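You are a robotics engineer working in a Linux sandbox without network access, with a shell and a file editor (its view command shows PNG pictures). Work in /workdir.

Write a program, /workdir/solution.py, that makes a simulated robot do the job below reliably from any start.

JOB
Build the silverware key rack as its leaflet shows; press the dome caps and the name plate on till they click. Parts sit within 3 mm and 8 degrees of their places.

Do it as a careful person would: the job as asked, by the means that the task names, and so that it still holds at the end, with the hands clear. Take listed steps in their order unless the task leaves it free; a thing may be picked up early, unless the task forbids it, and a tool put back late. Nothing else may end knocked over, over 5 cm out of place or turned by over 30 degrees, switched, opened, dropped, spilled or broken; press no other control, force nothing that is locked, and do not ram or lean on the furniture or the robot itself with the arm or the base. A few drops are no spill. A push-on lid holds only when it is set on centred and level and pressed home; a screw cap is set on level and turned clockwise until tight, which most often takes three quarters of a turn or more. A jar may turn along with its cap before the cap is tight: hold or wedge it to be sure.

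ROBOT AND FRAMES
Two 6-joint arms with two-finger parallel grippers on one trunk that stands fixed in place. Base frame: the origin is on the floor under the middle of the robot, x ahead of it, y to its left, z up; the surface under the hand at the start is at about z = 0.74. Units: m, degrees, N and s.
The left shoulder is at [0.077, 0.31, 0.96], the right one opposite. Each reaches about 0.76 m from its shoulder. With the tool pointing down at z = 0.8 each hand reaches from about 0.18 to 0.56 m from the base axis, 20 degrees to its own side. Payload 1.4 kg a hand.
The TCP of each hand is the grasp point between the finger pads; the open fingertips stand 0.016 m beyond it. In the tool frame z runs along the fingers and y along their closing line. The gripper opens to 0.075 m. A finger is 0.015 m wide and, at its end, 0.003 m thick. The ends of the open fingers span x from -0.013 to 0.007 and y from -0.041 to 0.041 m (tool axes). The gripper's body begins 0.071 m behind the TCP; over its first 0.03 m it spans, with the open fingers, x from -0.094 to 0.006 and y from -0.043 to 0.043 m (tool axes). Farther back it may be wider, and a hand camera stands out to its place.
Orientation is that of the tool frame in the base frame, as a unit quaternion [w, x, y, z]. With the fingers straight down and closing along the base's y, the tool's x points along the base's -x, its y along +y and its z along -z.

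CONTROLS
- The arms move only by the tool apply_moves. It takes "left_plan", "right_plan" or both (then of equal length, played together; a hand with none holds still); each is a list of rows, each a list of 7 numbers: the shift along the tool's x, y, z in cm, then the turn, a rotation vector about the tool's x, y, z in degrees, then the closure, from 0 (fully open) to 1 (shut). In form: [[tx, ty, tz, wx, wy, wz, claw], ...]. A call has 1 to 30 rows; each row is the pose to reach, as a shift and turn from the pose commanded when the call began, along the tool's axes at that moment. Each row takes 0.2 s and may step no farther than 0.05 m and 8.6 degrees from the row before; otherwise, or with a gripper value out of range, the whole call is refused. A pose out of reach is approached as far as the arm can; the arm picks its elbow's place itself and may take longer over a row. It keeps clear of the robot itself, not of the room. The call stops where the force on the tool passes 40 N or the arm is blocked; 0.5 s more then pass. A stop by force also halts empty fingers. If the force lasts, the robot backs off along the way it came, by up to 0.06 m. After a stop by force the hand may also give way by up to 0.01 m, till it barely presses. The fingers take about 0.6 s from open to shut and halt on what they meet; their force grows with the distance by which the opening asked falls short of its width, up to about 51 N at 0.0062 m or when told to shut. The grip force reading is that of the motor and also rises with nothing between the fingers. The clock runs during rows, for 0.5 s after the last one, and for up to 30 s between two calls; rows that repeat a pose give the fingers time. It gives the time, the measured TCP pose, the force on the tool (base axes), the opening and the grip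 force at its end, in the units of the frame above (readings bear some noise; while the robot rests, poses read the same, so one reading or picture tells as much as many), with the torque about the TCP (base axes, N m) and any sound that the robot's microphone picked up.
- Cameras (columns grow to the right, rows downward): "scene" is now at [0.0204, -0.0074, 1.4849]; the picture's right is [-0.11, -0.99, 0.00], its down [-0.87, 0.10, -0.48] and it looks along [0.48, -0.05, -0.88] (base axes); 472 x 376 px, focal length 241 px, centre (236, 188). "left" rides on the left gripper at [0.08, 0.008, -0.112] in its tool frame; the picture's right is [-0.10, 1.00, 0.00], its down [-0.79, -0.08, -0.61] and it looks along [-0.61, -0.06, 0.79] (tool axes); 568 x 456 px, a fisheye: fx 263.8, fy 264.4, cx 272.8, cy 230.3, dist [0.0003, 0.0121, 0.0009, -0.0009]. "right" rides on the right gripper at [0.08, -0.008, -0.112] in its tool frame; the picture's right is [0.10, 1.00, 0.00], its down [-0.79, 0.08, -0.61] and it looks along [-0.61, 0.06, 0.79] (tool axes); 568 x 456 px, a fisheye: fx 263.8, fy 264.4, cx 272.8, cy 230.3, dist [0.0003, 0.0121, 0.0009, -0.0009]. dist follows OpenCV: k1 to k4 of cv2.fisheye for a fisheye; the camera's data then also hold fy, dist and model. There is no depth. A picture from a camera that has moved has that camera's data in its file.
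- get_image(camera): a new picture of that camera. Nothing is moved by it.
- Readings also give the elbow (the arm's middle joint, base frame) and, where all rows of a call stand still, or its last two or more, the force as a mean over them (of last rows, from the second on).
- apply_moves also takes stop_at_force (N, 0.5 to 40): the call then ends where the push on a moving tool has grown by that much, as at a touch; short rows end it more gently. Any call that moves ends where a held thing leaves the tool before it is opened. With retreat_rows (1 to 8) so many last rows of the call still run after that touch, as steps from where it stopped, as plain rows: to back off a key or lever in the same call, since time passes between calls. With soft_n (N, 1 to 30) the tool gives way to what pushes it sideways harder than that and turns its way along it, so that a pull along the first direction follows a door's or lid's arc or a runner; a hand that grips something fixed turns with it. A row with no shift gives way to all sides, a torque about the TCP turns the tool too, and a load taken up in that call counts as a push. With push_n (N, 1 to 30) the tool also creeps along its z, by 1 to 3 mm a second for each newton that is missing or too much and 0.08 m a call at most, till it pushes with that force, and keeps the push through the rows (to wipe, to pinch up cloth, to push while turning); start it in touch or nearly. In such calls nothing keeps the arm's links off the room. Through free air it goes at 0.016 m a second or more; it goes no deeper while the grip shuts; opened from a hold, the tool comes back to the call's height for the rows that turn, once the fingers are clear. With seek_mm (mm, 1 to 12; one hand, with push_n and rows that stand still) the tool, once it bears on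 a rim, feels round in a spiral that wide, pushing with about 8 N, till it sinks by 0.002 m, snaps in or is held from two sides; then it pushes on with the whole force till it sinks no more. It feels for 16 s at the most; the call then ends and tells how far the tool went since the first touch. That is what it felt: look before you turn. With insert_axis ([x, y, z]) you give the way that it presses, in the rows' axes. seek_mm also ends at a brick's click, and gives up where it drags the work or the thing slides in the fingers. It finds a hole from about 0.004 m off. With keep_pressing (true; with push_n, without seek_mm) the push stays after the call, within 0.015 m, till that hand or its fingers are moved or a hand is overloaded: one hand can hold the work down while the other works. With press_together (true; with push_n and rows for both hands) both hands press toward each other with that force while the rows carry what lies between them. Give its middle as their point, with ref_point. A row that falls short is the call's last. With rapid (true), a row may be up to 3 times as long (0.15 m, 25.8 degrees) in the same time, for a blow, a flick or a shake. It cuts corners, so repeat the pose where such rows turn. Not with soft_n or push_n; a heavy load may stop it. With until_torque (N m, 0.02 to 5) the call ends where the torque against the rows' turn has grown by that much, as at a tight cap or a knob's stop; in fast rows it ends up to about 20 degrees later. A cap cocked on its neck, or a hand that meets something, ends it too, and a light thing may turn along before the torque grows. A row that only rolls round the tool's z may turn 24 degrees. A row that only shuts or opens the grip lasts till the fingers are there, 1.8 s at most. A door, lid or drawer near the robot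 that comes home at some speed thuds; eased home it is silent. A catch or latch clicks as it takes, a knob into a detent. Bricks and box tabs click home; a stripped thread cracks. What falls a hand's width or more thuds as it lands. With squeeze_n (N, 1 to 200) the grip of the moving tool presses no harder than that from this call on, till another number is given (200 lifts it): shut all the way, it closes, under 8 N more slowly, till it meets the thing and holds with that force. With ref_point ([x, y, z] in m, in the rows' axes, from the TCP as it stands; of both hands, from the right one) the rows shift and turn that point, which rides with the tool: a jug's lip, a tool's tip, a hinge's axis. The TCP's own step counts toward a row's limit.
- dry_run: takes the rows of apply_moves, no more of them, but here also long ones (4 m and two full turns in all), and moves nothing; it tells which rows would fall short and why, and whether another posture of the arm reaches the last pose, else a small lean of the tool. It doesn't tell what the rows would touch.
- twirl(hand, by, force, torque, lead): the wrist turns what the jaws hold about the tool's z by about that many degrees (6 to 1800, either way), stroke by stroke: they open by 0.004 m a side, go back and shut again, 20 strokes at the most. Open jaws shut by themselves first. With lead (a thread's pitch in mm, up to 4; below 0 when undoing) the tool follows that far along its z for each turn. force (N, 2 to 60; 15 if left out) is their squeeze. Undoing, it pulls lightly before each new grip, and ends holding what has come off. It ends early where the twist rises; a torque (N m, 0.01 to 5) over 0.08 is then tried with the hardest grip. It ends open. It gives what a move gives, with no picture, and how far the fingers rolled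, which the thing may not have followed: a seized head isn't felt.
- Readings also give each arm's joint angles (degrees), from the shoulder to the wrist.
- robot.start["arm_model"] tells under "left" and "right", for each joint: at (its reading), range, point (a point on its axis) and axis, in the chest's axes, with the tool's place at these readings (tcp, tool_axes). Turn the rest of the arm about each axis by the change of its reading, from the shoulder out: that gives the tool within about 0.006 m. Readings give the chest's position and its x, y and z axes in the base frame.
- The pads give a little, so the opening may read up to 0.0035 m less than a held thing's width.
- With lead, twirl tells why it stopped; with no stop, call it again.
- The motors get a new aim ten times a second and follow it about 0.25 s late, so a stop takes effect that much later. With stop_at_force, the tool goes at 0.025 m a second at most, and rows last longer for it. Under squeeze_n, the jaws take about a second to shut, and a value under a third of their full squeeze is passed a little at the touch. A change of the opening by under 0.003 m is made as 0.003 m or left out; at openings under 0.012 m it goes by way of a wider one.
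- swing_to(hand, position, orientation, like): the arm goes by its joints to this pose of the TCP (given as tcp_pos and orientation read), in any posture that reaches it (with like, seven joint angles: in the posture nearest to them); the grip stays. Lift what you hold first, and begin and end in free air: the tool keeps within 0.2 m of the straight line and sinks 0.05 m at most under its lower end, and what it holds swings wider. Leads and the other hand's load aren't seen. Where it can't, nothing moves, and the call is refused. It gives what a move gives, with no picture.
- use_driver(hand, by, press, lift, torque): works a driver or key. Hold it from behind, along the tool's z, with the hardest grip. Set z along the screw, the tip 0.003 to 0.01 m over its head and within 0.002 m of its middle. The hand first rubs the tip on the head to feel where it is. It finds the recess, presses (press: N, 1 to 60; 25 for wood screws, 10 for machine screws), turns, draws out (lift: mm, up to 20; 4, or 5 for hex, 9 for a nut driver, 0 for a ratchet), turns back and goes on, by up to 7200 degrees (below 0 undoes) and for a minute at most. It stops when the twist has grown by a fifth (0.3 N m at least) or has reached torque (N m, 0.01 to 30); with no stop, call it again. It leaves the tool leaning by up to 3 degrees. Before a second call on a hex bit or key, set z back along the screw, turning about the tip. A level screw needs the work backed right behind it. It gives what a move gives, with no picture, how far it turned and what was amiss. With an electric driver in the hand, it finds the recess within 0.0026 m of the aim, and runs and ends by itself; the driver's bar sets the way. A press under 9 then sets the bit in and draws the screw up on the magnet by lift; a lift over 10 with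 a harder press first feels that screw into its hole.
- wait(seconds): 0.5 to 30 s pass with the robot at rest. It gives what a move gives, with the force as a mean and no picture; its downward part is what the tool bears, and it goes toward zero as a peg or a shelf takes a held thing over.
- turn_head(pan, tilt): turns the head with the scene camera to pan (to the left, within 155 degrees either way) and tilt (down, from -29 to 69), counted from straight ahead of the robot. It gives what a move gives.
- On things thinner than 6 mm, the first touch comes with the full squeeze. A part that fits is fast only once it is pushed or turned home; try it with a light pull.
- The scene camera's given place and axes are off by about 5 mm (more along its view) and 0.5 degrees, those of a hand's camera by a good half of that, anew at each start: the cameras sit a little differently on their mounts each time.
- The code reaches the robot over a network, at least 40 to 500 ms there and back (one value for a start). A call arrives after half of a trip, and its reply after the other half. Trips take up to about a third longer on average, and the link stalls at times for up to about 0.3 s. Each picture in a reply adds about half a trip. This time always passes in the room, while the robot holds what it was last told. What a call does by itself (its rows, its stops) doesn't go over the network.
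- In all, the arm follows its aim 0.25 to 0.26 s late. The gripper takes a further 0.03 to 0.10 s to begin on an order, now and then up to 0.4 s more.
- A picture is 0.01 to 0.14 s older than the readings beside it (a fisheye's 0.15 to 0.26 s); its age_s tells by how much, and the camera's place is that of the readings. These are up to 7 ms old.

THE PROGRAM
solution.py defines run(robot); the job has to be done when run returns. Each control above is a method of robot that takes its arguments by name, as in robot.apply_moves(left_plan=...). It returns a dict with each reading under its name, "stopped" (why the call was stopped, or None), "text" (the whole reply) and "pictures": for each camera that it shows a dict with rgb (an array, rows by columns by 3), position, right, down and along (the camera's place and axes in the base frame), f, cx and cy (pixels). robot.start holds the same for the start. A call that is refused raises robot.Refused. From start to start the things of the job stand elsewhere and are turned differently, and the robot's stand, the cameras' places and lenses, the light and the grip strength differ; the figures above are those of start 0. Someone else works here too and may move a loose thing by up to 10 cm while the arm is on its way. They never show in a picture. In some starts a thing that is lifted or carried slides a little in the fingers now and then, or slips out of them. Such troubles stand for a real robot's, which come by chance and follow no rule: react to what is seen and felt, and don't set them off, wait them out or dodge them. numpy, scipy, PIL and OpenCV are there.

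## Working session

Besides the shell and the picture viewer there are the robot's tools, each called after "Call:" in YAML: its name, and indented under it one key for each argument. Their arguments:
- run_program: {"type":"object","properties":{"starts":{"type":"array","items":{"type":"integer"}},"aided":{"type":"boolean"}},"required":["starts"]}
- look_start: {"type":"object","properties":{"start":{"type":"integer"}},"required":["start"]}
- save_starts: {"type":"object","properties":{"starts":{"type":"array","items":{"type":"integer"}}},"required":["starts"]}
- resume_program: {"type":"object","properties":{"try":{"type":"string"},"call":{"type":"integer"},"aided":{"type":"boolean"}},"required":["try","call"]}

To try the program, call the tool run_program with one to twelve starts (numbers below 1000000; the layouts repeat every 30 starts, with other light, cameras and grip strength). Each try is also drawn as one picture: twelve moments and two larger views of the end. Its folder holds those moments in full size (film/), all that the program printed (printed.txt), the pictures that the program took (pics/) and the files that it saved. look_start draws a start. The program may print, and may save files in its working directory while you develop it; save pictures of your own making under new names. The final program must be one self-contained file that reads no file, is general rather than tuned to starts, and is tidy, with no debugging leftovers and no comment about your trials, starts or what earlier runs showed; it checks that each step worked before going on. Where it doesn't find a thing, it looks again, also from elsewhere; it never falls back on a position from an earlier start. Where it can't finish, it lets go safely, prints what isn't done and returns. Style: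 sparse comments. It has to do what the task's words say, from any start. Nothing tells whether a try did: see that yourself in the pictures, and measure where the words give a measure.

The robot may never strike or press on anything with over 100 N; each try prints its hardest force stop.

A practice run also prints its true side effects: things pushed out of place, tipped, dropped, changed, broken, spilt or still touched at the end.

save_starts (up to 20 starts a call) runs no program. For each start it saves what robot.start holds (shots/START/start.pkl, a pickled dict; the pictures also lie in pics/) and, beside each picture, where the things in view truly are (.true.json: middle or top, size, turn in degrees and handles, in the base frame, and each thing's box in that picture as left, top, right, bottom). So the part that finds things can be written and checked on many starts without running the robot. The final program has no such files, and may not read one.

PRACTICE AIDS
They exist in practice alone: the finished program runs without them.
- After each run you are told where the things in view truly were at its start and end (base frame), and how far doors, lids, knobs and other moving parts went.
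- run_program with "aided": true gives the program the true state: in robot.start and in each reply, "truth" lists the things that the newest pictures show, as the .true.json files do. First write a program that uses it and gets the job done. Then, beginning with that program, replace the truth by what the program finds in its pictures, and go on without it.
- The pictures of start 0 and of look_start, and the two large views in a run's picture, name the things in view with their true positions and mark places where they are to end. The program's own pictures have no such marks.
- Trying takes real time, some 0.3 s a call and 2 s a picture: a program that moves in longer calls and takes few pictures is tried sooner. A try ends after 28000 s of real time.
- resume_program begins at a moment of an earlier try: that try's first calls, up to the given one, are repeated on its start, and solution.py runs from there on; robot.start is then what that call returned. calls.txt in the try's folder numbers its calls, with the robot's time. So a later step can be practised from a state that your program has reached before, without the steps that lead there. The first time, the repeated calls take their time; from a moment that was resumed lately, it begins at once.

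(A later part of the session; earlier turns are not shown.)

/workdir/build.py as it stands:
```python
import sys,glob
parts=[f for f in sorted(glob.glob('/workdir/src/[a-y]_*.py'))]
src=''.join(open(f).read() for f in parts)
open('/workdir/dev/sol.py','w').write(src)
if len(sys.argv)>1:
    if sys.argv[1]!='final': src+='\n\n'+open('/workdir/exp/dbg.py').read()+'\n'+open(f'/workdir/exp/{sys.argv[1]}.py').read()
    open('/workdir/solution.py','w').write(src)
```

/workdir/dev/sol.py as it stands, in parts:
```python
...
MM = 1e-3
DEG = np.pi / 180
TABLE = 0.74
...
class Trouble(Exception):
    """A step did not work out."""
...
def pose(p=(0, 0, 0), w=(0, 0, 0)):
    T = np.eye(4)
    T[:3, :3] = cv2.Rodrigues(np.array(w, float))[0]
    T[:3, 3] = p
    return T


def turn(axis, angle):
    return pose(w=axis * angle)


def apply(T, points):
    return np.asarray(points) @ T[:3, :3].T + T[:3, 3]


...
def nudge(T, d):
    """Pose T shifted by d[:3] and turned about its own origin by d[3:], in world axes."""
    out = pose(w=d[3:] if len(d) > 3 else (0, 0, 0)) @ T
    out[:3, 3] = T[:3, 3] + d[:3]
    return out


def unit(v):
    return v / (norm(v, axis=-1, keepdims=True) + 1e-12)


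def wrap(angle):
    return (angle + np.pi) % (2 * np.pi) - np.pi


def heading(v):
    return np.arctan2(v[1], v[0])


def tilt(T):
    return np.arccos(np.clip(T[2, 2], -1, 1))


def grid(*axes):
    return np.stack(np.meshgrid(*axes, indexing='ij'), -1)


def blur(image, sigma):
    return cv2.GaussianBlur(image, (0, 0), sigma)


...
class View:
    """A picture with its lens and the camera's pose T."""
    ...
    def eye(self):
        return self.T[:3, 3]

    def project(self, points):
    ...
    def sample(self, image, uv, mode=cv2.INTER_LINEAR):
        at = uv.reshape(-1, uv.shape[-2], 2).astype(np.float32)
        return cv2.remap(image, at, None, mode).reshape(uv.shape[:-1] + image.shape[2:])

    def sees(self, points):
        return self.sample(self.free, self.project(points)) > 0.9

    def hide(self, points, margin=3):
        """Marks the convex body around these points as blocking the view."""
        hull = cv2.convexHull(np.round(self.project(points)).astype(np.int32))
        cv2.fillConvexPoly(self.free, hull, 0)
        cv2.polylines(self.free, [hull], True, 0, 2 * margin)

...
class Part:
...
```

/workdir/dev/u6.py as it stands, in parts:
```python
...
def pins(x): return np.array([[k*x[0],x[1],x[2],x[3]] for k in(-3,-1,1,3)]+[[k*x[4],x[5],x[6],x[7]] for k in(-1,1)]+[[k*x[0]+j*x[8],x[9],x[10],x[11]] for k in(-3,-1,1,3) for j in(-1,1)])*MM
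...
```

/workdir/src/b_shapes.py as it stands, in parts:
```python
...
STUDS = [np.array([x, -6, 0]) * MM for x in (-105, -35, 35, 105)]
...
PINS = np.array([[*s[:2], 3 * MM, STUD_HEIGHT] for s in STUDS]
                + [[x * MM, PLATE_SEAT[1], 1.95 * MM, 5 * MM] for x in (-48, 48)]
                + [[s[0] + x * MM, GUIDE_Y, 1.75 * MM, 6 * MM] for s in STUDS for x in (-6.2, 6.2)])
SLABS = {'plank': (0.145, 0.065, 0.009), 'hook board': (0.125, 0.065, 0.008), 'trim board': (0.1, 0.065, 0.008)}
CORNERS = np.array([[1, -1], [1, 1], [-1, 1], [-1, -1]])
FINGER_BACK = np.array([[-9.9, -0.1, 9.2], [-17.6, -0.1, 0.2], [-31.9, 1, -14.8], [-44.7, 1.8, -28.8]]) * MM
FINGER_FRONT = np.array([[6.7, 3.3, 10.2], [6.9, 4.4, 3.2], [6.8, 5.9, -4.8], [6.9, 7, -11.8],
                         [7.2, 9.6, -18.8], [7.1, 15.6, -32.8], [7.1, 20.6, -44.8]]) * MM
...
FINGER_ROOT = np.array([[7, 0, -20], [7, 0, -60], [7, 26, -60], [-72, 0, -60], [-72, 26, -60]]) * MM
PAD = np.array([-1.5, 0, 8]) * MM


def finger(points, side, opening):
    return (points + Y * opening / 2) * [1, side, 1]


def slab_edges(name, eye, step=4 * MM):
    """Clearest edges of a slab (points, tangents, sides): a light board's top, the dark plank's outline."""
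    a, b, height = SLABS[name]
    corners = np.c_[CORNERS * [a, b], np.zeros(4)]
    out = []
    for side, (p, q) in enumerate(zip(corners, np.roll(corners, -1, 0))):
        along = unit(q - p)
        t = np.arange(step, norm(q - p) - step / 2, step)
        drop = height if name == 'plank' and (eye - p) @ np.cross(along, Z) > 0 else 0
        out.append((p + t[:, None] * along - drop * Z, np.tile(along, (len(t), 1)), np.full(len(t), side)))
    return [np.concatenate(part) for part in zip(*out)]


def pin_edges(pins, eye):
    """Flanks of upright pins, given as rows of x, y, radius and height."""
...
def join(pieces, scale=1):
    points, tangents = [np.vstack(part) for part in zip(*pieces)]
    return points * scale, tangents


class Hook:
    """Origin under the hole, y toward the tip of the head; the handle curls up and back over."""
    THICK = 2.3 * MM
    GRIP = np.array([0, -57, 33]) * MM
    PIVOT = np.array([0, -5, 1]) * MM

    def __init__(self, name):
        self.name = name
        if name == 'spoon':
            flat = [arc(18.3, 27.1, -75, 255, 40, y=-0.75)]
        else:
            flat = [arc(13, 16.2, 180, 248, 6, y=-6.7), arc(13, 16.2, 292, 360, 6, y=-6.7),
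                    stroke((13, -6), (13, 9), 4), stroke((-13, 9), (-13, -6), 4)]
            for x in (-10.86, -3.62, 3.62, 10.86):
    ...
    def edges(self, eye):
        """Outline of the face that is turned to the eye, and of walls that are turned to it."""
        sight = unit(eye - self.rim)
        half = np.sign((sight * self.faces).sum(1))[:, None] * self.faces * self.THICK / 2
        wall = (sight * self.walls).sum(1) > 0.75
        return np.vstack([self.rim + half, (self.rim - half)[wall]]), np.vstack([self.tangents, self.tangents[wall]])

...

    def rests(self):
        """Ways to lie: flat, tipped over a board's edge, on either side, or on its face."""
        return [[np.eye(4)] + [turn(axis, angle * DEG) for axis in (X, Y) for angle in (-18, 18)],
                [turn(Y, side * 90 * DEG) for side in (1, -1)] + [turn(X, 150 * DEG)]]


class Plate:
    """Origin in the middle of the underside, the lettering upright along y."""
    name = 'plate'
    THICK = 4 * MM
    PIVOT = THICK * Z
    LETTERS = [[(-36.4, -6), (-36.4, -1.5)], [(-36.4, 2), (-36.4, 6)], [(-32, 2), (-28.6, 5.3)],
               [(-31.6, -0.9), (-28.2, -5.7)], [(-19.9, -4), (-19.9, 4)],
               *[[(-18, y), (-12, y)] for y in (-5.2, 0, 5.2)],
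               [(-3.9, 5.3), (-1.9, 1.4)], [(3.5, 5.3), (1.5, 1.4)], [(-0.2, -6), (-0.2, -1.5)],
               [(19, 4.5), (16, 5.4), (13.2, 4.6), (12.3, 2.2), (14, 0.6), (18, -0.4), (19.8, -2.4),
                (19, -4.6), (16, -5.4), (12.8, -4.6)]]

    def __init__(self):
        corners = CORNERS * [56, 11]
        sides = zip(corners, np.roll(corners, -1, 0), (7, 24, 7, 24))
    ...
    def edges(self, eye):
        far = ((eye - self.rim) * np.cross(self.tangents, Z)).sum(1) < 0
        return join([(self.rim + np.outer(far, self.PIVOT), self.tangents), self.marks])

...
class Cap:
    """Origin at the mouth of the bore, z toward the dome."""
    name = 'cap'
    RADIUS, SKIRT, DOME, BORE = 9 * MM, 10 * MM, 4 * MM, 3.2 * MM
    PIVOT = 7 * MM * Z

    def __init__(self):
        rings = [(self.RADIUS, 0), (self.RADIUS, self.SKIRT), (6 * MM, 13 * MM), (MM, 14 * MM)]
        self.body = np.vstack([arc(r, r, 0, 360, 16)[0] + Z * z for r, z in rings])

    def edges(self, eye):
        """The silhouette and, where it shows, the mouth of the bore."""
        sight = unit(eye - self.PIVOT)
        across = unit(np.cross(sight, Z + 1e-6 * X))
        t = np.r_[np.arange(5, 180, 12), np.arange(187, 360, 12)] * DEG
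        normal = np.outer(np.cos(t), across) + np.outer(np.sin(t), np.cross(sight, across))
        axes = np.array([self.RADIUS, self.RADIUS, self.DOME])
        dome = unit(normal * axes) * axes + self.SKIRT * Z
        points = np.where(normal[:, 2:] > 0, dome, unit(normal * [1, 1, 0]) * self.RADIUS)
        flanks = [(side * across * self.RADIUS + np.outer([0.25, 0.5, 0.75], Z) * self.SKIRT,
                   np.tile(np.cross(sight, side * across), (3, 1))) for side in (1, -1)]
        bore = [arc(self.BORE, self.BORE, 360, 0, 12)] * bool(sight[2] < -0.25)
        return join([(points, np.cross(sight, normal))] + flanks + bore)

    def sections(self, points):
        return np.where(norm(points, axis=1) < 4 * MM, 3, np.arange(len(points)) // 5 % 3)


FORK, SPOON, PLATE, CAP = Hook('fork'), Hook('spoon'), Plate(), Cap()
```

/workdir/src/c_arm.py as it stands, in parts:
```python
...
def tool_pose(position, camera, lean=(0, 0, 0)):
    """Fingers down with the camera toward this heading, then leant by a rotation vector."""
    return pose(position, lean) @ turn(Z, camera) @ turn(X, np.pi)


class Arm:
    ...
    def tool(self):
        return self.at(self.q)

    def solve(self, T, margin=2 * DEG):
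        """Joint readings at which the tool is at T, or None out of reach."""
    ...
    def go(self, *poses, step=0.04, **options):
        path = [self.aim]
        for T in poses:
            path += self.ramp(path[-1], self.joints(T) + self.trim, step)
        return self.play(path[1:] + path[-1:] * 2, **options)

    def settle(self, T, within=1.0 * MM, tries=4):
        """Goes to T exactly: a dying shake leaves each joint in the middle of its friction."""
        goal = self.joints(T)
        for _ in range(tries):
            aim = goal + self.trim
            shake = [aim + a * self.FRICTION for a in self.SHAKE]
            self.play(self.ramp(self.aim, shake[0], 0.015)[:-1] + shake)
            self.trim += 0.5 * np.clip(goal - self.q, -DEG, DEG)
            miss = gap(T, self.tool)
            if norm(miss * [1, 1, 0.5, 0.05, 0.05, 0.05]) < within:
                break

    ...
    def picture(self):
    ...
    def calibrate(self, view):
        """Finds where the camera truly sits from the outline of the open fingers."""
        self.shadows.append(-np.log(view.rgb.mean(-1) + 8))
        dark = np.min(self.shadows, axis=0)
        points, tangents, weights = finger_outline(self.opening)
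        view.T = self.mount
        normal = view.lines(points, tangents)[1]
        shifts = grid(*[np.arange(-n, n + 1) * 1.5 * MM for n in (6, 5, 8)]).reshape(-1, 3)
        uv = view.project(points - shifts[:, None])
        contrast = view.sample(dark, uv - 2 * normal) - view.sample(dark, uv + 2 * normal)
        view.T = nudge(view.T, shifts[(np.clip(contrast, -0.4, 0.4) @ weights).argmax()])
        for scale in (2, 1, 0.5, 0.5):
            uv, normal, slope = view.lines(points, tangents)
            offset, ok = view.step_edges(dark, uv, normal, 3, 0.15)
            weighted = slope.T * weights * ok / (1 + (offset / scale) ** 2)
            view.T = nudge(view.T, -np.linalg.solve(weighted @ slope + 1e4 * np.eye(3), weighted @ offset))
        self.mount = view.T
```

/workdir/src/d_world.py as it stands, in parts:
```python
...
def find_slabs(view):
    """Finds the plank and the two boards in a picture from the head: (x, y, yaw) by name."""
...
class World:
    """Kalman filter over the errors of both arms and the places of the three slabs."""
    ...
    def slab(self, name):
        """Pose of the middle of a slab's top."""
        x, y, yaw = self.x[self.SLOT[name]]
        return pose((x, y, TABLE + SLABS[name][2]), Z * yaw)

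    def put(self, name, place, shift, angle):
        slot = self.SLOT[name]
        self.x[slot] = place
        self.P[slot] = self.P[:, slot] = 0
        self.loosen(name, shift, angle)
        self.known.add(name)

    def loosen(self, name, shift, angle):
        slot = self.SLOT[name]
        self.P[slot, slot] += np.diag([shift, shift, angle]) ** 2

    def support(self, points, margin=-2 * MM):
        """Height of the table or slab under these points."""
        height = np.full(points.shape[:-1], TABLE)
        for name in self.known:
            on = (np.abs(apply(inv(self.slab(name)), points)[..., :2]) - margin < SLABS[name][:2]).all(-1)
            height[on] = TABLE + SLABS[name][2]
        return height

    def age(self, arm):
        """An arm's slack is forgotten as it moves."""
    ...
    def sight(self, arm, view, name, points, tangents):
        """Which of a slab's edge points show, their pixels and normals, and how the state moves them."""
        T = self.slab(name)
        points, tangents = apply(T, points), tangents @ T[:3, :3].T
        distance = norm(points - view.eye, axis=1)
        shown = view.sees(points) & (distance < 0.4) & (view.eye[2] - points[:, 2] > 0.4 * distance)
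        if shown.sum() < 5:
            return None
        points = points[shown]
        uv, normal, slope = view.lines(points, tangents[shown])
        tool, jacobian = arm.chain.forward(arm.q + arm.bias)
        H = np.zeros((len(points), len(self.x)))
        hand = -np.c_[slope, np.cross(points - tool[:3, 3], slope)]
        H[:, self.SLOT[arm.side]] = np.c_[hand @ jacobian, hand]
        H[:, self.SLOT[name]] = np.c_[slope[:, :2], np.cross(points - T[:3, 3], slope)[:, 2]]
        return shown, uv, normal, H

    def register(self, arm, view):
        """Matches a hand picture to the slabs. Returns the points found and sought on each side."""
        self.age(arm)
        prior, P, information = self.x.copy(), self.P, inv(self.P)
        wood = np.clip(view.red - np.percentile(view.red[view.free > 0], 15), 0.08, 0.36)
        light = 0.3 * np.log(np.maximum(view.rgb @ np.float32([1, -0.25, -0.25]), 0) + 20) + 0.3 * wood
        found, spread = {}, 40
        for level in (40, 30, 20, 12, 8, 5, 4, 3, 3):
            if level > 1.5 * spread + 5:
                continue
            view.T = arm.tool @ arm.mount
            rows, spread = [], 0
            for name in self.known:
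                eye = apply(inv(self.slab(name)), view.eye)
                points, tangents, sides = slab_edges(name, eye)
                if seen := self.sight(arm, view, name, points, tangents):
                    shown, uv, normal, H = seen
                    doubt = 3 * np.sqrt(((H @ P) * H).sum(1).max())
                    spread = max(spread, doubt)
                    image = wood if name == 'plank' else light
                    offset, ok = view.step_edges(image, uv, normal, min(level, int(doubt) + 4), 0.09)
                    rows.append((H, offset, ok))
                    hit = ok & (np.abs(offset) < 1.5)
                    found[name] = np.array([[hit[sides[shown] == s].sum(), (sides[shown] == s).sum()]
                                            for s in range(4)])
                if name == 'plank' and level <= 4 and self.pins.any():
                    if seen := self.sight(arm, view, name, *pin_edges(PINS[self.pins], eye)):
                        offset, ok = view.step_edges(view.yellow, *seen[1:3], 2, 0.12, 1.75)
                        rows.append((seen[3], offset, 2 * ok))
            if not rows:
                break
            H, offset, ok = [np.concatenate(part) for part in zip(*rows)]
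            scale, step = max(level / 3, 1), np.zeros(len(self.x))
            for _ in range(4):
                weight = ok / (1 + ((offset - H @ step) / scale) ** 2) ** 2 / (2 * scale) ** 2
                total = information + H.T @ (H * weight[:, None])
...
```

```bash
cd /workdir; python3 - <<'E'
s=open('src/b_shapes.py').read()
s=s.replace("PAD = np.array([-1.5, 0, 8]) * MM\n","PAD = np.array([-1.5, 0, 8]) * MM\nEYE = np.array([80, 0, -111]) * MM\n")
s=s.replace("""def slab_edges(""",'''def hand_points(opening):
    """Points of a hand that could touch the table."""
    ring = np.arange(0, 181, 30) * DEG
    tip = PAD + 8 * MM * np.c_[np.cos(ring), 0 * ring, np.sin(ring)]
    one = np.vstack([tip, tip + 3 * MM * Y, FINGER_BACK[1:], FINGER_FRONT[2::2], FINGER_ROOT[3:]])
    body = grid([-0.094, 0.006], [-0.043, 0.043], [-0.071, -0.13]).reshape(-1, 3)
    camera = EYE + grid(*[[-0.018, 0.018]] * 3).reshape(-1, 3)
    return np.vstack([finger(one, 1, opening), finger(one, -1, opening), body, camera])


def hand_clearance(T, points, opening, width):
    """Least distance from points to a hand at T whose fingers close from an opening to a width."""
    local = apply(inv(T), points) / MM
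    x, y, z = local.T
    y = np.abs(y)
    back = np.interp(z, [-71, -29, -15, 0, 9], [-85, -45, -32, -17.6, -10])
    outer = opening / MM / 2 + np.interp(z, [-71, -45, -33, -19, -12, 10], [28, 20.6, 15.6, 9.6, 7, 3.3])
    tip = np.where(z > 8, np.hypot(x + 1.5, z - 8) - 8, -99)
    fingers = np.max([x - 7, 0.7 * (back - x), y - outer, width / MM / 2 - y, tip], axis=0)
    body = np.max([x - 6, -94 - x, y - 43, z + 71], axis=0)
    return np.min([fingers, body, norm(local - EYE / MM, axis=1) - 28]) * MM


def slab_edges(''')
s=s.replace('''    def rests(self):
        """Ways''','''    def holds(self):
        """Where to pinch it: point, closing line, width and opening. The first is the one for fitting it."""
        return [(self.GRIP, X, 13 * MM, 32 * MM), (np.array([0, -64.5, 18.6]) * MM, Y, 3 * MM, 22 * MM)]

    def rests(self):
        """Ways''')
s=s.replace('''    def rests(self):
        return [[np.eye(4)]]''','''    def holds(self):
        return [(2 * MM * Z, Y, 22 * MM, 40 * MM)]

    def rests(self):
        return [[np.eye(4)]]''')
s=s.replace('''        return np.where(norm(points, axis=1) < 4 * MM, 3, np.arange(len(points)) // 5 % 3)
''','''        return np.where(norm(points, axis=1) < 4 * MM, 3, np.arange(len(points)) // 5 % 3)

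    def holds(self):
        return [(self.PIVOT, turn(Z, angle * DEG)[:3, 0], 18 * MM, 32 * MM) for angle in range(0, 180, 12)]
''')
s=s.replace("    GRIP = np.array([0, -57, 33]) * MM\n","    GRIP = np.array([0, -57, 33]) * MM\n    LIFT = 0\n")
s=s.replace("    PIVOT = THICK * Z\n","    PIVOT = THICK * Z\n    LIFT = 6 * MM\n")
s=s.replace("    PIVOT = 7 * MM * Z\n","    PIVOT = 7 * MM * Z\n    LIFT = 4 * MM\n")
open('src/b_shapes.py','w').write(s)

s=open('src/c_arm.py').read()
s=s.replace('''    def settle(self''','''    def raised(self, T, height):
        """T lifted, and leant and drawn back as far as the reach demands."""
        back = unit((self.chain.points[0] - T[:3, 3]) * [1, 1, 0])
        for k in range(25):
            out = nudge(T, np.r_[Z * height + back * k * 6 * MM, np.cross(Z, back) * k * DEG * (tilt(T) > 155 * DEG)])
            if self.solve(out) is not None:
                return out
        raise Trouble('no way up from a place')

    def travel(self, T):
        """Goes to T over the top of everything on the table."""
        safe = TABLE + (0.135 if self.held and isinstance(self.held.shape, Hook) else 0.09)
        ends = [self.raised(end, safe - end[2, 3]) for end in (self.tool, T) if end[2, 3] < safe - 5 * MM]
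        self.go(*ends, T)

    def gaze(self, target, swing=0, distance=0.2):
        """A pose from which the camera has a point in view, clear of the fingers."""
        out = heading(target - self.chain.points[0])
        for lean in np.arange(0, 56, 4) * DEG:
            T = tool_pose((0, 0, 0), out + np.pi + swing, lean * np.array([np.sin(out), -np.cos(out), 0]))
            ray = apply(T, [-0.276, 0, 0.961])
            T[:3, 3] = target - apply(T, EYE) - distance * ray
            T[:3, 3] += ray * max(0, TABLE + 0.09 - T[2, 3]) / ray[2]
            if self.solve(T, 5 * DEG) is not None:
                return T
        raise Trouble('a place cannot be looked at')

    def park(self):
        self.travel(tool_pose((0.26, 0.05 + self.sign * 0.4, 1.0), np.pi, -Y * 10 * DEG))

    def settle(self''')
open('src/c_arm.py','w').write(s)

s=open('src/d_world.py').read()
s=s.replace('''    def register(self, arm, view):
        """Matches a hand picture to the slabs. Returns the points found and sought on each side."""
        self.age(arm)
''','''    def match(self, arm, view):
        """Registers a hand picture. A slab that isn't where it was is sought nearby, else forgotten."""
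        self.age(arm)
        x, P, doubted = self.x.copy(), self.P, set()
        while True:
            found = self.register(arm, view)
            poor = [name for name, (hit, sought) in found.items() if sought >= 20 and hit < 0.55 * sought]
            if not poor:
                return found
            self.x[:], self.P = x, P
            for name in poor:
                self.loosen(name, 10 * MM, 4 * DEG)
                if name in doubted:
                    self.known.discard(name)
                doubted.add(name)

    def register(self, arm, view):
        """Fits the state to the slabs' edges in a picture. Returns the points found and sought on each."""
''')
s=s.replace("points, tangents, sides = slab_edges(name, eye)","points, tangents = slab_edges(name, eye)")
s=s.replace("""                    hit = ok & (np.abs(offset) < 1.5)
                    found[name] = np.array([[hit[sides[shown] == s].sum(), (sides[shown] == s).sum()]
                                            for s in range(4)])
""","""                    found[name] = (ok & (np.abs(offset) < 1.5)).sum(), len(ok)
""")
s=s.replace("shown, uv, normal, H = seen","uv, normal, H = seen").replace("return shown, uv, normal, H","return uv, normal, H").replace("*seen[1:3]","*seen[:2]").replace("seen[3]","seen[2]")
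s=s.replace("Which of a slab's edge points show, their pixels and normals,","Pixels and normals of those edge points of a slab that show,")
open('src/d_world.py','w').write(s)
s=open('src/b_shapes.py').read()
s=s.replace("(points, tangents, sides)","(points, tangents)").replace("for side, (p, q) in enumerate(zip(corners, np.roll(corners, -1, 0))):","for p, q in zip(corners, np.roll(corners, -1, 0)):").replace(", np.full(len(t), side)))","))").replace("    return [np.concatenate(part) for part in zip(*out)]\n\n\ndef pin_edges","    return join(out)\n\n\ndef pin_edges")
open('src/b_shapes.py','w').write(s)
E
cat > src/f_plan.py <<'E'


# ---------------------------------------------------------------- planning

class Planner:
    """Chooses grasps and places that the arm reaches without touching anything else."""
    BACKWARD, FORWARD = -35 * DEG, 45 * DEG

    def __init__(self, world, arm, obstacles):
        self.world, self.arm, self.obstacles = world, arm, obstacles

    def reaches(self, T, rise=25 * MM):
        return all(self.arm.solve(nudge(T, Z * h), 3 * DEG) is not None for h in (rise, 0))

    def headroom(self, T, opening):
        points = apply(T, hand_points(opening))
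        return (points[:, 2] - self.world.support(points, 2 * MM)).min()

    def room(self, T, opening, width):
        if self.headroom(T, opening) < -0.5 * MM:
            return -1
        return hand_clearance(T, self.obstacles, opening, width)

    def in_sight(self, T):
        """How far the obstacles stay from the line between camera and fingertips."""
        line = apply(T, PAD + np.linspace(0.15, 0.6, 10)[:, None] * (EYE - PAD))
        return norm(self.obstacles[:, None] - line, axis=-1).min()

    def over(self, shape, seat, held):
        """The best tool pose that has a part, held so, on its seat; None if there is none."""
        width = shape.holds()[0][2]
        spins = np.arange(0, 360, 15) * DEG if shape is CAP else [0]
        poses = [seat @ turn(Z, spin) @ inv(held) for spin in spins]
        if shape is CAP:
            rooms = [min(self.room(T, width + 8 * MM, width), self.in_sight(T) - 5 * MM) for T in poses]
            poses = [poses[i] for i in np.argsort(rooms)[::-1] if rooms[i] > MM]
        return next((T for T in poses if self.reaches(T)), None)

    def exact_grasp(self, part, seat):
        """A grasp of a level part with which it can go straight to its seat."""
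        shape = part.shape
        if tilt(part.T) > 4 * DEG:
            return None
        toward = self.arm.chain.points[0] - part.middle
        for pitch in np.array([0, 6, -6, 12, -12]) * DEG:
            options = []
            for point, line, width, opening in shape.holds()[:None if shape is CAP else 1]:
                for side in (1,) if isinstance(shape, Hook) else (1, -1):
                    grip = tool_pose(point + shape.LIFT * Z, heading(side * line) + np.pi / 2)
                    grip = grip @ turn(Y, -pitch) @ pose(-PAD)
                    T = part.T @ grip
                    room = self.room(T, opening, width)
                    options.append((min(room, 6 * MM) + MM * (T[:3, 0] @ unit(toward)), room, grip, opening))
            for _, room, grip, opening in sorted(options, key=lambda option: -option[0]):
                if room > 2 * MM and self.reaches(part.T @ grip) and self.over(shape, seat, inv(grip)) is not None:
                    return grip, opening
        return None

    def righting(self, up):
        """The pitch that brings a held part most upright, given its top in tool axes, and the tilt left."""
        wanted = np.arctan2(-up[0], -up[2])
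        pitch = np.clip(wanted, self.BACKWARD, self.FORWARD)
        return wanted - pitch, max(abs(wanted - pitch), abs(np.arcsin(up[1])) - 20 * DEG)

    def any_grasp(self, part):
        """The grasp from which a part can be set down most upright."""
        options = []
        pitches, rolls = np.arange(-35, 46, 5) * DEG, np.array([0, 8, -8, 15, -15, 22, -22]) * DEG
        for rank, (point, line, width, opening) in enumerate(part.shape.holds()):
            for y in np.outer([1, -1], part.T[:3, :3] @ line):
                base = pose(apply(part.T, point))
                z = unit(y * y[2] - Z)
                base[:3, :3] = np.array([np.cross(y, z), y, z]).T
                for roll, pitch in itertools.product(rolls, pitches):
                    T = base @ turn(Y, -pitch) @ turn(X, roll) @ pose(-PAD)
                    if abs(T[2, 1]) < 0.42:
                        left = self.righting(T[:3, :3].T @ part.T[:3, 2])[1]
                        cost = (2 * max(left - 8 * DEG, 0) + abs(roll) + abs(T[2, 1]) + 0.4 * abs(pitch)
                                + (part.shape is not CAP) * rank)
                        options += [(cost + 40 * lift, nudge(T, Z * lift), width, opening)
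                                    for lift in np.array([2, 4, 6]) * MM]
        options.sort(key=lambda option: option[0])
        for least in (4 * MM, 1.5 * MM):
            for cost, T, width, opening in options:
                if least > 2 * MM and cost > options[0][0] + 0.8:
                    break
                if (self.room(T, opening, width) > least and self.reaches(T, 15 * MM)
                        and hand_clearance(T, part.body, opening, opening) > 2 * MM):
                    return inv(part.T) @ T, opening
        raise Trouble(f'no way to grasp the {part.shape.name}')

    def put_down(self, held, seat):
        """A tool pose that sets a held part on free table, better placed for fitting than it was."""
        shape, up = held.shape, held.T[:3, 2]
        lacking = self.righting(up)[0]
        shoulder = self.arm.chain.points[0]
        spots = [np.array([x, shoulder[1] + y, TABLE]) for x in (0.33, 0.29, 0.37) for y in (0, -0.04, 0.04, -0.08, 0.08)]
        for ease, spot in itertools.product(np.array([0, 5, 12]) * DEG, spots):
            options = []
            for yaw in np.arange(0, 360, 15) * DEG:
                upright = Rotation.align_vectors([Z], [up])[0].as_rotvec()
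                T = turn(Z, yaw) @ pose(w=upright) @ turn(Y, lacking + ease * np.sign(lacking))
                body = apply(T @ held.T, shape.body)
                T = nudge(T, spot - [*body[:, :2].mean(0), body[:, 2].min()] + 1.5 * MM * Z)
                T = nudge(T, Z * max(0, 0.5 * MM - self.headroom(T, self.arm.opening + 12 * MM)))
                body = apply(T @ held.T, shape.body)
                if (norm(body[::4, None, :2] - self.obstacles[::3, :2], axis=-1).min() > 25 * MM
                        and self.world.support(body, 25 * MM).max() == TABLE
                        and self.room(T, 45 * MM, 0) > 8 * MM and self.reaches(T)):
                    across = abs(T[:3, 0] @ unit((shoulder - spot) * [1, 1, 0]))
                    options.append((across if abs(lacking) > 30 * DEG else abs(self.arm.solve(T)[5]), T))
            for _, T in sorted(options, key=lambda option: option[0]):
                if abs(lacking) > 30 * DEG or self.exact_grasp(Part(shape, level(T @ held.T, shape)), seat):
                    return T
        raise Trouble('no free place on the table')


def level(T, shape):
    """How a part that is let go nearly upright comes to lie on the table."""
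    T = pose(apply(T, shape.PIVOT), Z * heading(T[:3, 0])) @ pose(-shape.PIVOT)
    T[2, 3] = TABLE
    return T


def flat(place):
    return pose((place[0], place[1], TABLE + SLABS['plank'][2]), Z * place[2])


def plank_route(start, goal, obstacles):
    """Places (x, y, yaw) through which the plank can slide to the goal, turning where there is room."""
    routes = []
    twist = wrap(goal[2] - start[2])
    for x, y, share, angle in itertools.product((0.32, 0.335), np.arange(-0.14, 0.2, 0.03), (0, 1),
                                                (twist, twist - 2 * np.pi * np.sign(twist))):
        stops = np.array([start, [x, y, start[2]], [x, y, start[2] + angle], [*goal[:2], start[2] + angle]])
        if share:
            stops = stops[[0, 3]]
        lengths = norm(np.diff(stops, axis=0) * [1, 1, 0.15], axis=1)
        route = np.vstack([np.linspace(a, b, int(d / 0.02) + 2)[1:] for a, b, d in zip(stops, stops[1:], lengths)])
        cost = lengths.sum()
        for place in route:
            T = flat(place)
            inside = (SLABS['plank'][:2] - np.abs(apply(inv(T), obstacles)[:, :2])).min(1).max()
            nearest = apply(T, np.c_[CORNERS * SLABS['plank'][:2], np.zeros(4)])[:, 0].min()
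            cost += 3 * max(inside + 0.012, 0) + 10 * max(inside, 0) + 20 * max(0.16 - nearest, 0)
        routes.append((cost, route))
    return min(routes, key=lambda route: route[0])[1]
E
cat > src/g_job.py <<'E'


# ---------------------------------------------------------------- the job

class Job:
    BENCH = np.array([0.285, 0.02, np.pi / 2])

    def __init__(self, robot):
        self.robot = robot
        self.world = World(robot)
        self.left, self.right = self.world.arms
        self.loose = []
        self.fitted = []
        self.rails = np.zeros((0, 3))

    @property
    def plank(self):
        if 'plank' not in self.world.known:
            raise Trouble('the plank has moved')
        return self.world.slab('plank')

    def planner(self, arm, without=None):
        plank = self.world.slab('plank')
        points = [apply(plank, PINS[:, [0, 1, 3]]), self.rails]
        points += [apply(plank, part.body) for part in self.fitted]
        points += [part.body for part in self.loose if part is not without]
        return Planner(self.world, arm, np.vstack(points))

    # ------------------------------------------------------------ looking

    def look(self, arm):
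        view = arm.picture()
        free = view.free.copy()
        if arm.held:
            view.hide(apply(arm.tool, arm.held.body), 5)
        for part in self.fitted:
            view.hide(apply(self.world.slab('plank'), part.body))
        view.found = self.world.match(arm, view)
        view.free = free
        return view

    def look_at(self, arm, target, swing=0, distance=0.2):
        arm.travel(arm.gaze(target, swing * DEG, distance))
        return self.look(arm)

    def overview(self):
        """Finds with the head camera whichever slabs are not known."""
        for arm in self.world.arms:
            arm.park()
        self.robot.turn_head(pan=0, tilt=55)
        self.robot.wait(seconds=0.5)
        for name, place in find_slabs(View(self.robot.get_image(camera='scene')['pictures']['scene'])).items():
            if name not in self.world.known:
                self.world.put(name, place, 10 * MM, 2 * DEG)

    def orient_plank(self, view):
        """Tells from the pins which way round the plank lies."""
        world, shows = self.world, []
        world.pins[:] = False
        for spin in (0, np.pi):
            points = apply(self.plank @ turn(Z, spin), PINS[:, [0, 1, 3]] * [1, 1, 0.5])
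            yellow = view.sample(blur(view.yellow, 1) - blur(view.yellow, 8), view.project(points))
            shows.append(yellow @ view.sees(points) / (view.sees(points).sum() + 1))
        if shows[1] > shows[0]:
            world.x[World.SLOT['plank']][2] += np.pi
        world.pins[:] = True
        return shows

    def survey(self, arm, shapes, centre):
        views = [self.look_at(arm, centre + [0.02, 0, 0], swing, 0.26) for swing in (-25, 25)]
        return detect(self.world, views, shapes, centre, 0.2)

    def inspect(self, arm, shapes, centre):
        views = [self.look_at(arm, centre, swing) for swing in (-40, 40)]
        return detect(self.world, views, shapes, centre, 0.07)

    # ------------------------------------------------------------ the plank

    def drag_plank(self):
        """Pinches a stud and slides the plank as far toward the bench place as one grasp allows."""
        start = self.world.x[World.SLOT['plank']].copy()
        boards = [apply(self.world.slab(name), slab_edges(name, Z, 0.01)[0]) for name in self.world.known - {'plank'}]
        route = plank_route(start, self.BENCH, np.vstack(boards + [part.body[::8] for part in self.loose] + [[X]]))
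        best = (0,)
        for arm, stud, camera, pitch in itertools.product(self.world.arms, STUDS, range(0, 360, 30), (0, 12, 24, 36)):
            grip = tool_pose(stud + 9.5 * MM * Z, camera * DEG) @ turn(Y, -pitch * DEG) @ pose(-PAD)
            last, count = arm.solve(nudge(flat(start) @ grip, 0.02 * Z), 4 * DEG), 0
            for place in route if last is not None else ():
                q = arm.solve(nudge(flat(place) @ grip, 0.02 * Z), 4 * DEG)
                if q is None or np.abs(q - last).max() > 1:
                    break
                last, count = q, count + 1
            rating = count - 25 * abs(stud[0]) - pitch / 12
            if count and rating > best[0]:
                best = rating, arm, grip, count
        if not best[0]:
            raise Trouble('the plank is out of reach')
        _, arm, grip, count = best
        self.call(arm)
        arm.grip(24 * MM)
        arm.travel(nudge(self.plank @ grip, 0.02 * Z))
        self.look(arm)
        arm.settle(self.plank @ grip)
        self.look(arm)
        arm.settle(self.plank @ grip, 1.5 * MM)
        arm.grip(0)
        arm.go(*[nudge(flat(place) @ grip, 2 * MM * Z) for place in route[:count]], step=0.025)
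        arm.grip(24 * MM)
        T = arm.tool @ inv(grip)
        self.world.put('plank', [*T[:2, 3], heading(T[:3, 0])], 6 * MM, 5 * DEG)
        arm.go(arm.raised(arm.tool, 0.04))
        arm.grip(0.075)
        self.look_at(arm, self.plank[:3, 3], 0, 0.26)

    def call(self, arm):
        for other in self.world.arms:
            if other is not arm and other.tool[2, 3] < 0.97:
                other.park()
E
cat > exp/dbg.py <<'E'
import pickle as _pk, os as _os, sys as _sys, time as _time
np.set_printoptions(suppress=True, precision=1, linewidth=200)
class D:
    n=0; job=None; truth={}; views=[]; fits=[]
def _draw(im,v,P,c):
    for p in v.project(P):
        if np.all(np.abs(p)<2000): cv2.circle(im,(int(round(p[0]*2+.5)),int(round(p[1]*2+.5))),0,c,-1)
def _save(v):
    im=cv2.resize(np.clip(v.rgb*1.15,0,255).astype(np.uint8)[:330],None,fx=2,fy=2,interpolation=cv2.INTER_CUBIC)
    for P,c in v.marks: _draw(im,v,P,c)
    cv2.imwrite(f'v{v.n:03d}.jpg',im[...,::-1],[cv2.IMWRITE_JPEG_QUALITY,88])
_look=Job.look
def _l(self,arm):
    v=_look(self,arm);D.n+=1;v.n=D.n;v.marks=[];w=self.world
    for n in w.known:
        T=w.slab(n);e=apply(inv(T),v.eye);v.marks.append((apply(T,slab_edges(n,e)[0]),(255,0,255)))
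        if n=='plank': v.marks.append((apply(T,pin_edges(PINS,e)[0]),(0,255,255)))
    _save(v);print(f'[v{D.n} {arm.side[0]} t{arm.reply["clock"]:.0f}]',{k[0]:f'{a}/{b}' for k,(a,b) in v.found.items()},'tcp',arm.tool[:3,3]*1e3,'open %.1f'%(arm.opening*1e3))
    return v
Job.look=_l
def mark(v,p):
    v.marks.append((apply(p.T,p.shape.edges(apply(inv(p.T),v.eye))[0]),(0,90,255)));_save(v)
_detect=detect
def detect(world,views,*a):
    F=_detect(world,views,*a)
    for p in F:
        for v in views: mark(v,p)
    print('  detect',[(p.shape.name,(p.middle*1e3).round().tolist(),int(tilt(p.T)/DEG),round(float(p.score),2)) for p in F])
    return F
class Rob:
    def __init__(s,r): s.r=r;s.start=r.start;s.Refused=r.Refused
    def __getattr__(s,n):
        def f(**k):
            g=getattr(s.r,n)(**k)
            if g.get('truth'): D.truth=g['truth']
            if g.get('stopped'): print('  STOPPED',n,g['stopped'])
            for l in g.get('text','').split('\n'):
                if any(x in l.lower() for x in ('sound','click','heard','thud')): print('  TEXT',l[:200])
            return g
        return f
def truth(key):
    P=[t for t in D.truth if 'plank' in t['name']]
    for t in D.truth:
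        if key in t['name'] and 'board' not in t['name']:
            s=''
            if P and 'plank' not in key:
                T=pose((*P[0]['centre'][:2],0.749),Z*P[0]['yaw']*DEG);p=apply(inv(T),t['centre'])*1e3
                if abs(p[0])>150 or abs(p[1])>110: continue
                s=f"rel {p} {wrap((t['yaw']-P[0]['yaw'])*DEG)/DEG:.0f}"
            print('  TRUE',t['name'],t['centre'],t['yaw'],t.get('tilt'),t.get('foot_top_z'),s)
E
cat > exp/e1.py <<'E'
def run(robot):
    j=Job(Rob(robot));w=j.world;j.overview();print(w.known)
    j.loose+=j.survey(j.left,[FORK,SPOON],w.slab('hook board')[:3,3])
    j.left.park()
    j.loose+=j.survey(j.right,[CAP],w.slab('trim board')[:3,3])
    v=j.look_at(j.right,j.plank[:3,3],0,.24);print(j.orient_plank(v));truth('plank')
    for k in range(4):
        e=w.x[World.SLOT['plank']]-j.BENCH;e[2]=wrap(e[2]);print('plank off',e[:2]*1e3,e[2]/DEG)
        if norm(e[:2])<.012 and abs(e[2])<10*DEG: break
        j.drag_plank();truth('plank')
E
python3 build.py e1; python3 -c "import solution"
```

```text
(no output)
```

Call:
run_program:
  starts: [0]
  aided: true

```text
start 0: the program ran to its end; ended at 88 s after 32 calls; force stops 0; side effects: none; picture: runs/012_start0/film.png
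truly, at the start (base frame, m): key rack plank middle [0.527, -0.075, 0.749], turned -90.0 degrees; spoon hook middle [0.539, 0.217, 0.769], turned -92.0 degrees; fork hook middle [0.536, 0.371, 0.769], turned 104.0 degrees; fork hook middle [0.545, 0.277, 0.769], turned -92.0 degrees; spoon hook middle [0.537, 0.157, 0.769], turned -92.0 degrees; dome cap middle [0.438, -0.457, 0.75], turned -162.0 degrees; dome cap middle [0.524, -0.255, 0.755], turned 72.0 degrees; dome cap middle [0.432, -0.364, 0.747], turned -75.0 degrees; dome cap middle [0.505, -0.322, 0.755], turned -134.0 degrees; name plate middle [0.545, -0.35, 0.762], turned -90.0 degrees; trim board middle [0.51, -0.35, 0.75], turned -90.0 degrees; hook board middle [0.544, 0.247, 0.744], turned -92.0 degrees
truly, at the end (base frame, m): key rack plank middle [0.34, 0.065, 0.749], turned -132.0 degrees; spoon hook middle [0.544, 0.23, 0.769], turned -93.0 degrees; fork hook middle [0.543, 0.384, 0.769], turned 103.0 degrees; fork hook middle [0.55, 0.29, 0.769], turned -93.0 degrees; spoon hook middle [0.54, 0.17, 0.769], turned -93.0 degrees; dome cap middle [0.438, -0.457, 0.75], turned -162.0 degrees; dome cap middle [0.524, -0.255, 0.755], turned 72.0 degrees; hook board middle [0.55, 0.261, 0.744], turned -93.0 degrees; trim board middle [0.51, -0.35, 0.75], turned -90.0 degrees
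{'hook board', 'plank', 'trim board'}
[v1 l t13] {'h': '160/175', 'p': '64/64'} tcp [542.8 245.1 896.7] open 75.0
[v2 l t16] {'h': '167/180', 'p': '70/70'} tcp [541.7 250.5 889.3] open 75.0
  detect [('spoon', [530.0, 158.0, 758.0], 0, 0.68), ('fork', [537.0, 372.0, 757.0], 0, 0.65), ('fork', [548.0, 278.0, 756.0], 0, 0.56), ('spoon', [533.0, 219.0, 759.0], 0, 0.56), ('fork', [695.0, 49.0, 753.0], 44, 0.49)]
[v3 r t30] {'p': '101/101', 't': '151/155'} tcp [ 506.  -348.3  894. ] open 75.0
[v4 r t33] {'p': '86/86', 't': '156/160'} tcp [ 513.9 -342.1  888. ] open 75.0
  detect [('cap', [497.0, -322.0, 757.0], 0, 0.7), ('cap', [423.0, -363.0, 749.0], 0, 0.68), ('cap', [517.0, -255.0, 757.0], 0, 0.65), ('cap', [428.0, -457.0, 752.0], 30, 0.55)]
[v5 r t37] {'h': '46/46', 'p': '174/183', 't': '33/36'} tcp [513.6 -77.3 873.5] open 75.0
[np.float64(-0.009435445070266724), np.float64(0.2562451680501302)]
  TRUE key rack plank [0.527, -0.075, 0.749] -90.0 0 [0.74, 0.758] 
plank off [238.6 -95.5] 179.3240314027919
[v6 r t47] {'h': '3/5', 'p': '139/141', 't': '27/30'} tcp [ 520.8 -112.3  790. ] open 24.2
[v7 r t54] {'p': '119/119', 't': '23/26'} tcp [ 517.7 -114.   767.1] open 24.0
[v8 r t88] {'h': '8/12'} tcp [299.5  26.3 888.8] open 75.0
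  TRUE key rack plank [0.34, 0.065, 0.749] -132.0 0 [0.74, 0.758] 
plank off [11.  -0.1] -0.05105354499719223
```

View /workdir/runs/012_start0/film.png

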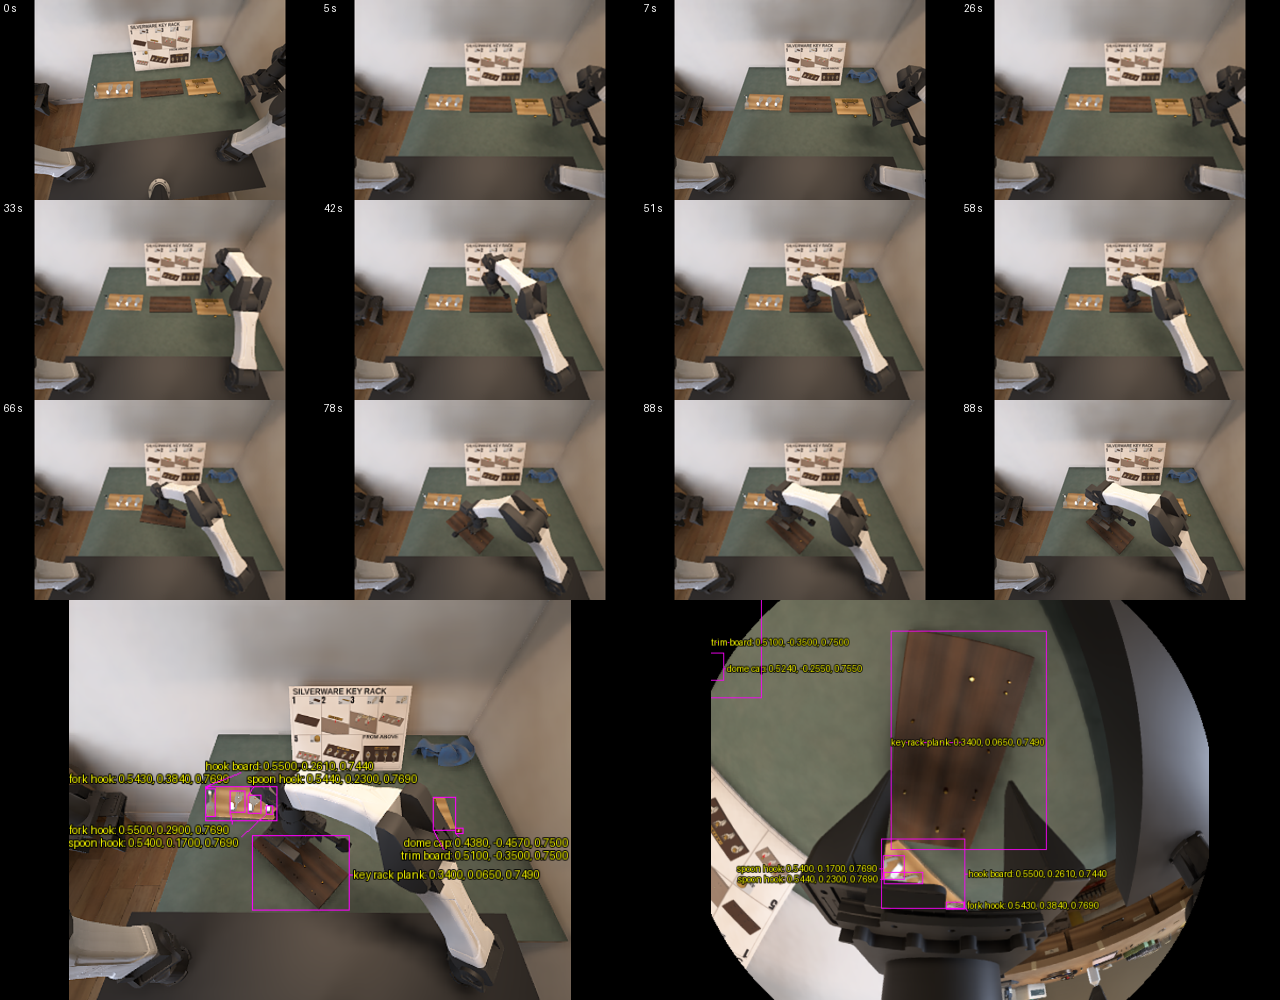

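```bash
cd /workdir/runs/012_start0; ls . film; tail -14 calls.txt | cut -c1-250
```

```text
.:
calls.txt
film
film.png
pics
printed.txt
solution.py
v001.jpg
v002.jpg
v003.jpg
v004.jpg
v005.jpg
v006.jpg
v007.jpg
v008.jpg

film:
00_0s.png
01_5s.png
02_7s.png
03_26s.png
04_33s.png
05_42s.png
06_51s.png
07_58s.png
08_66s.png
09_78s.png
10_88s.png
11_88s.png
19 46.8 s get_image
20 50.9 s apply_moves
21 54.5 s apply_moves
22 54.6 s get_image
23 58.3 s apply_moves
24 59.7 s apply_moves
25 66.4 s apply_moves
26 73.0 s apply_moves
27 78.2 s apply_moves
28 79.6 s apply_moves
29 81.0 s apply_moves
30 82.8 s apply_moves
31 88.0 s apply_moves
32 88.1 s get_image
```

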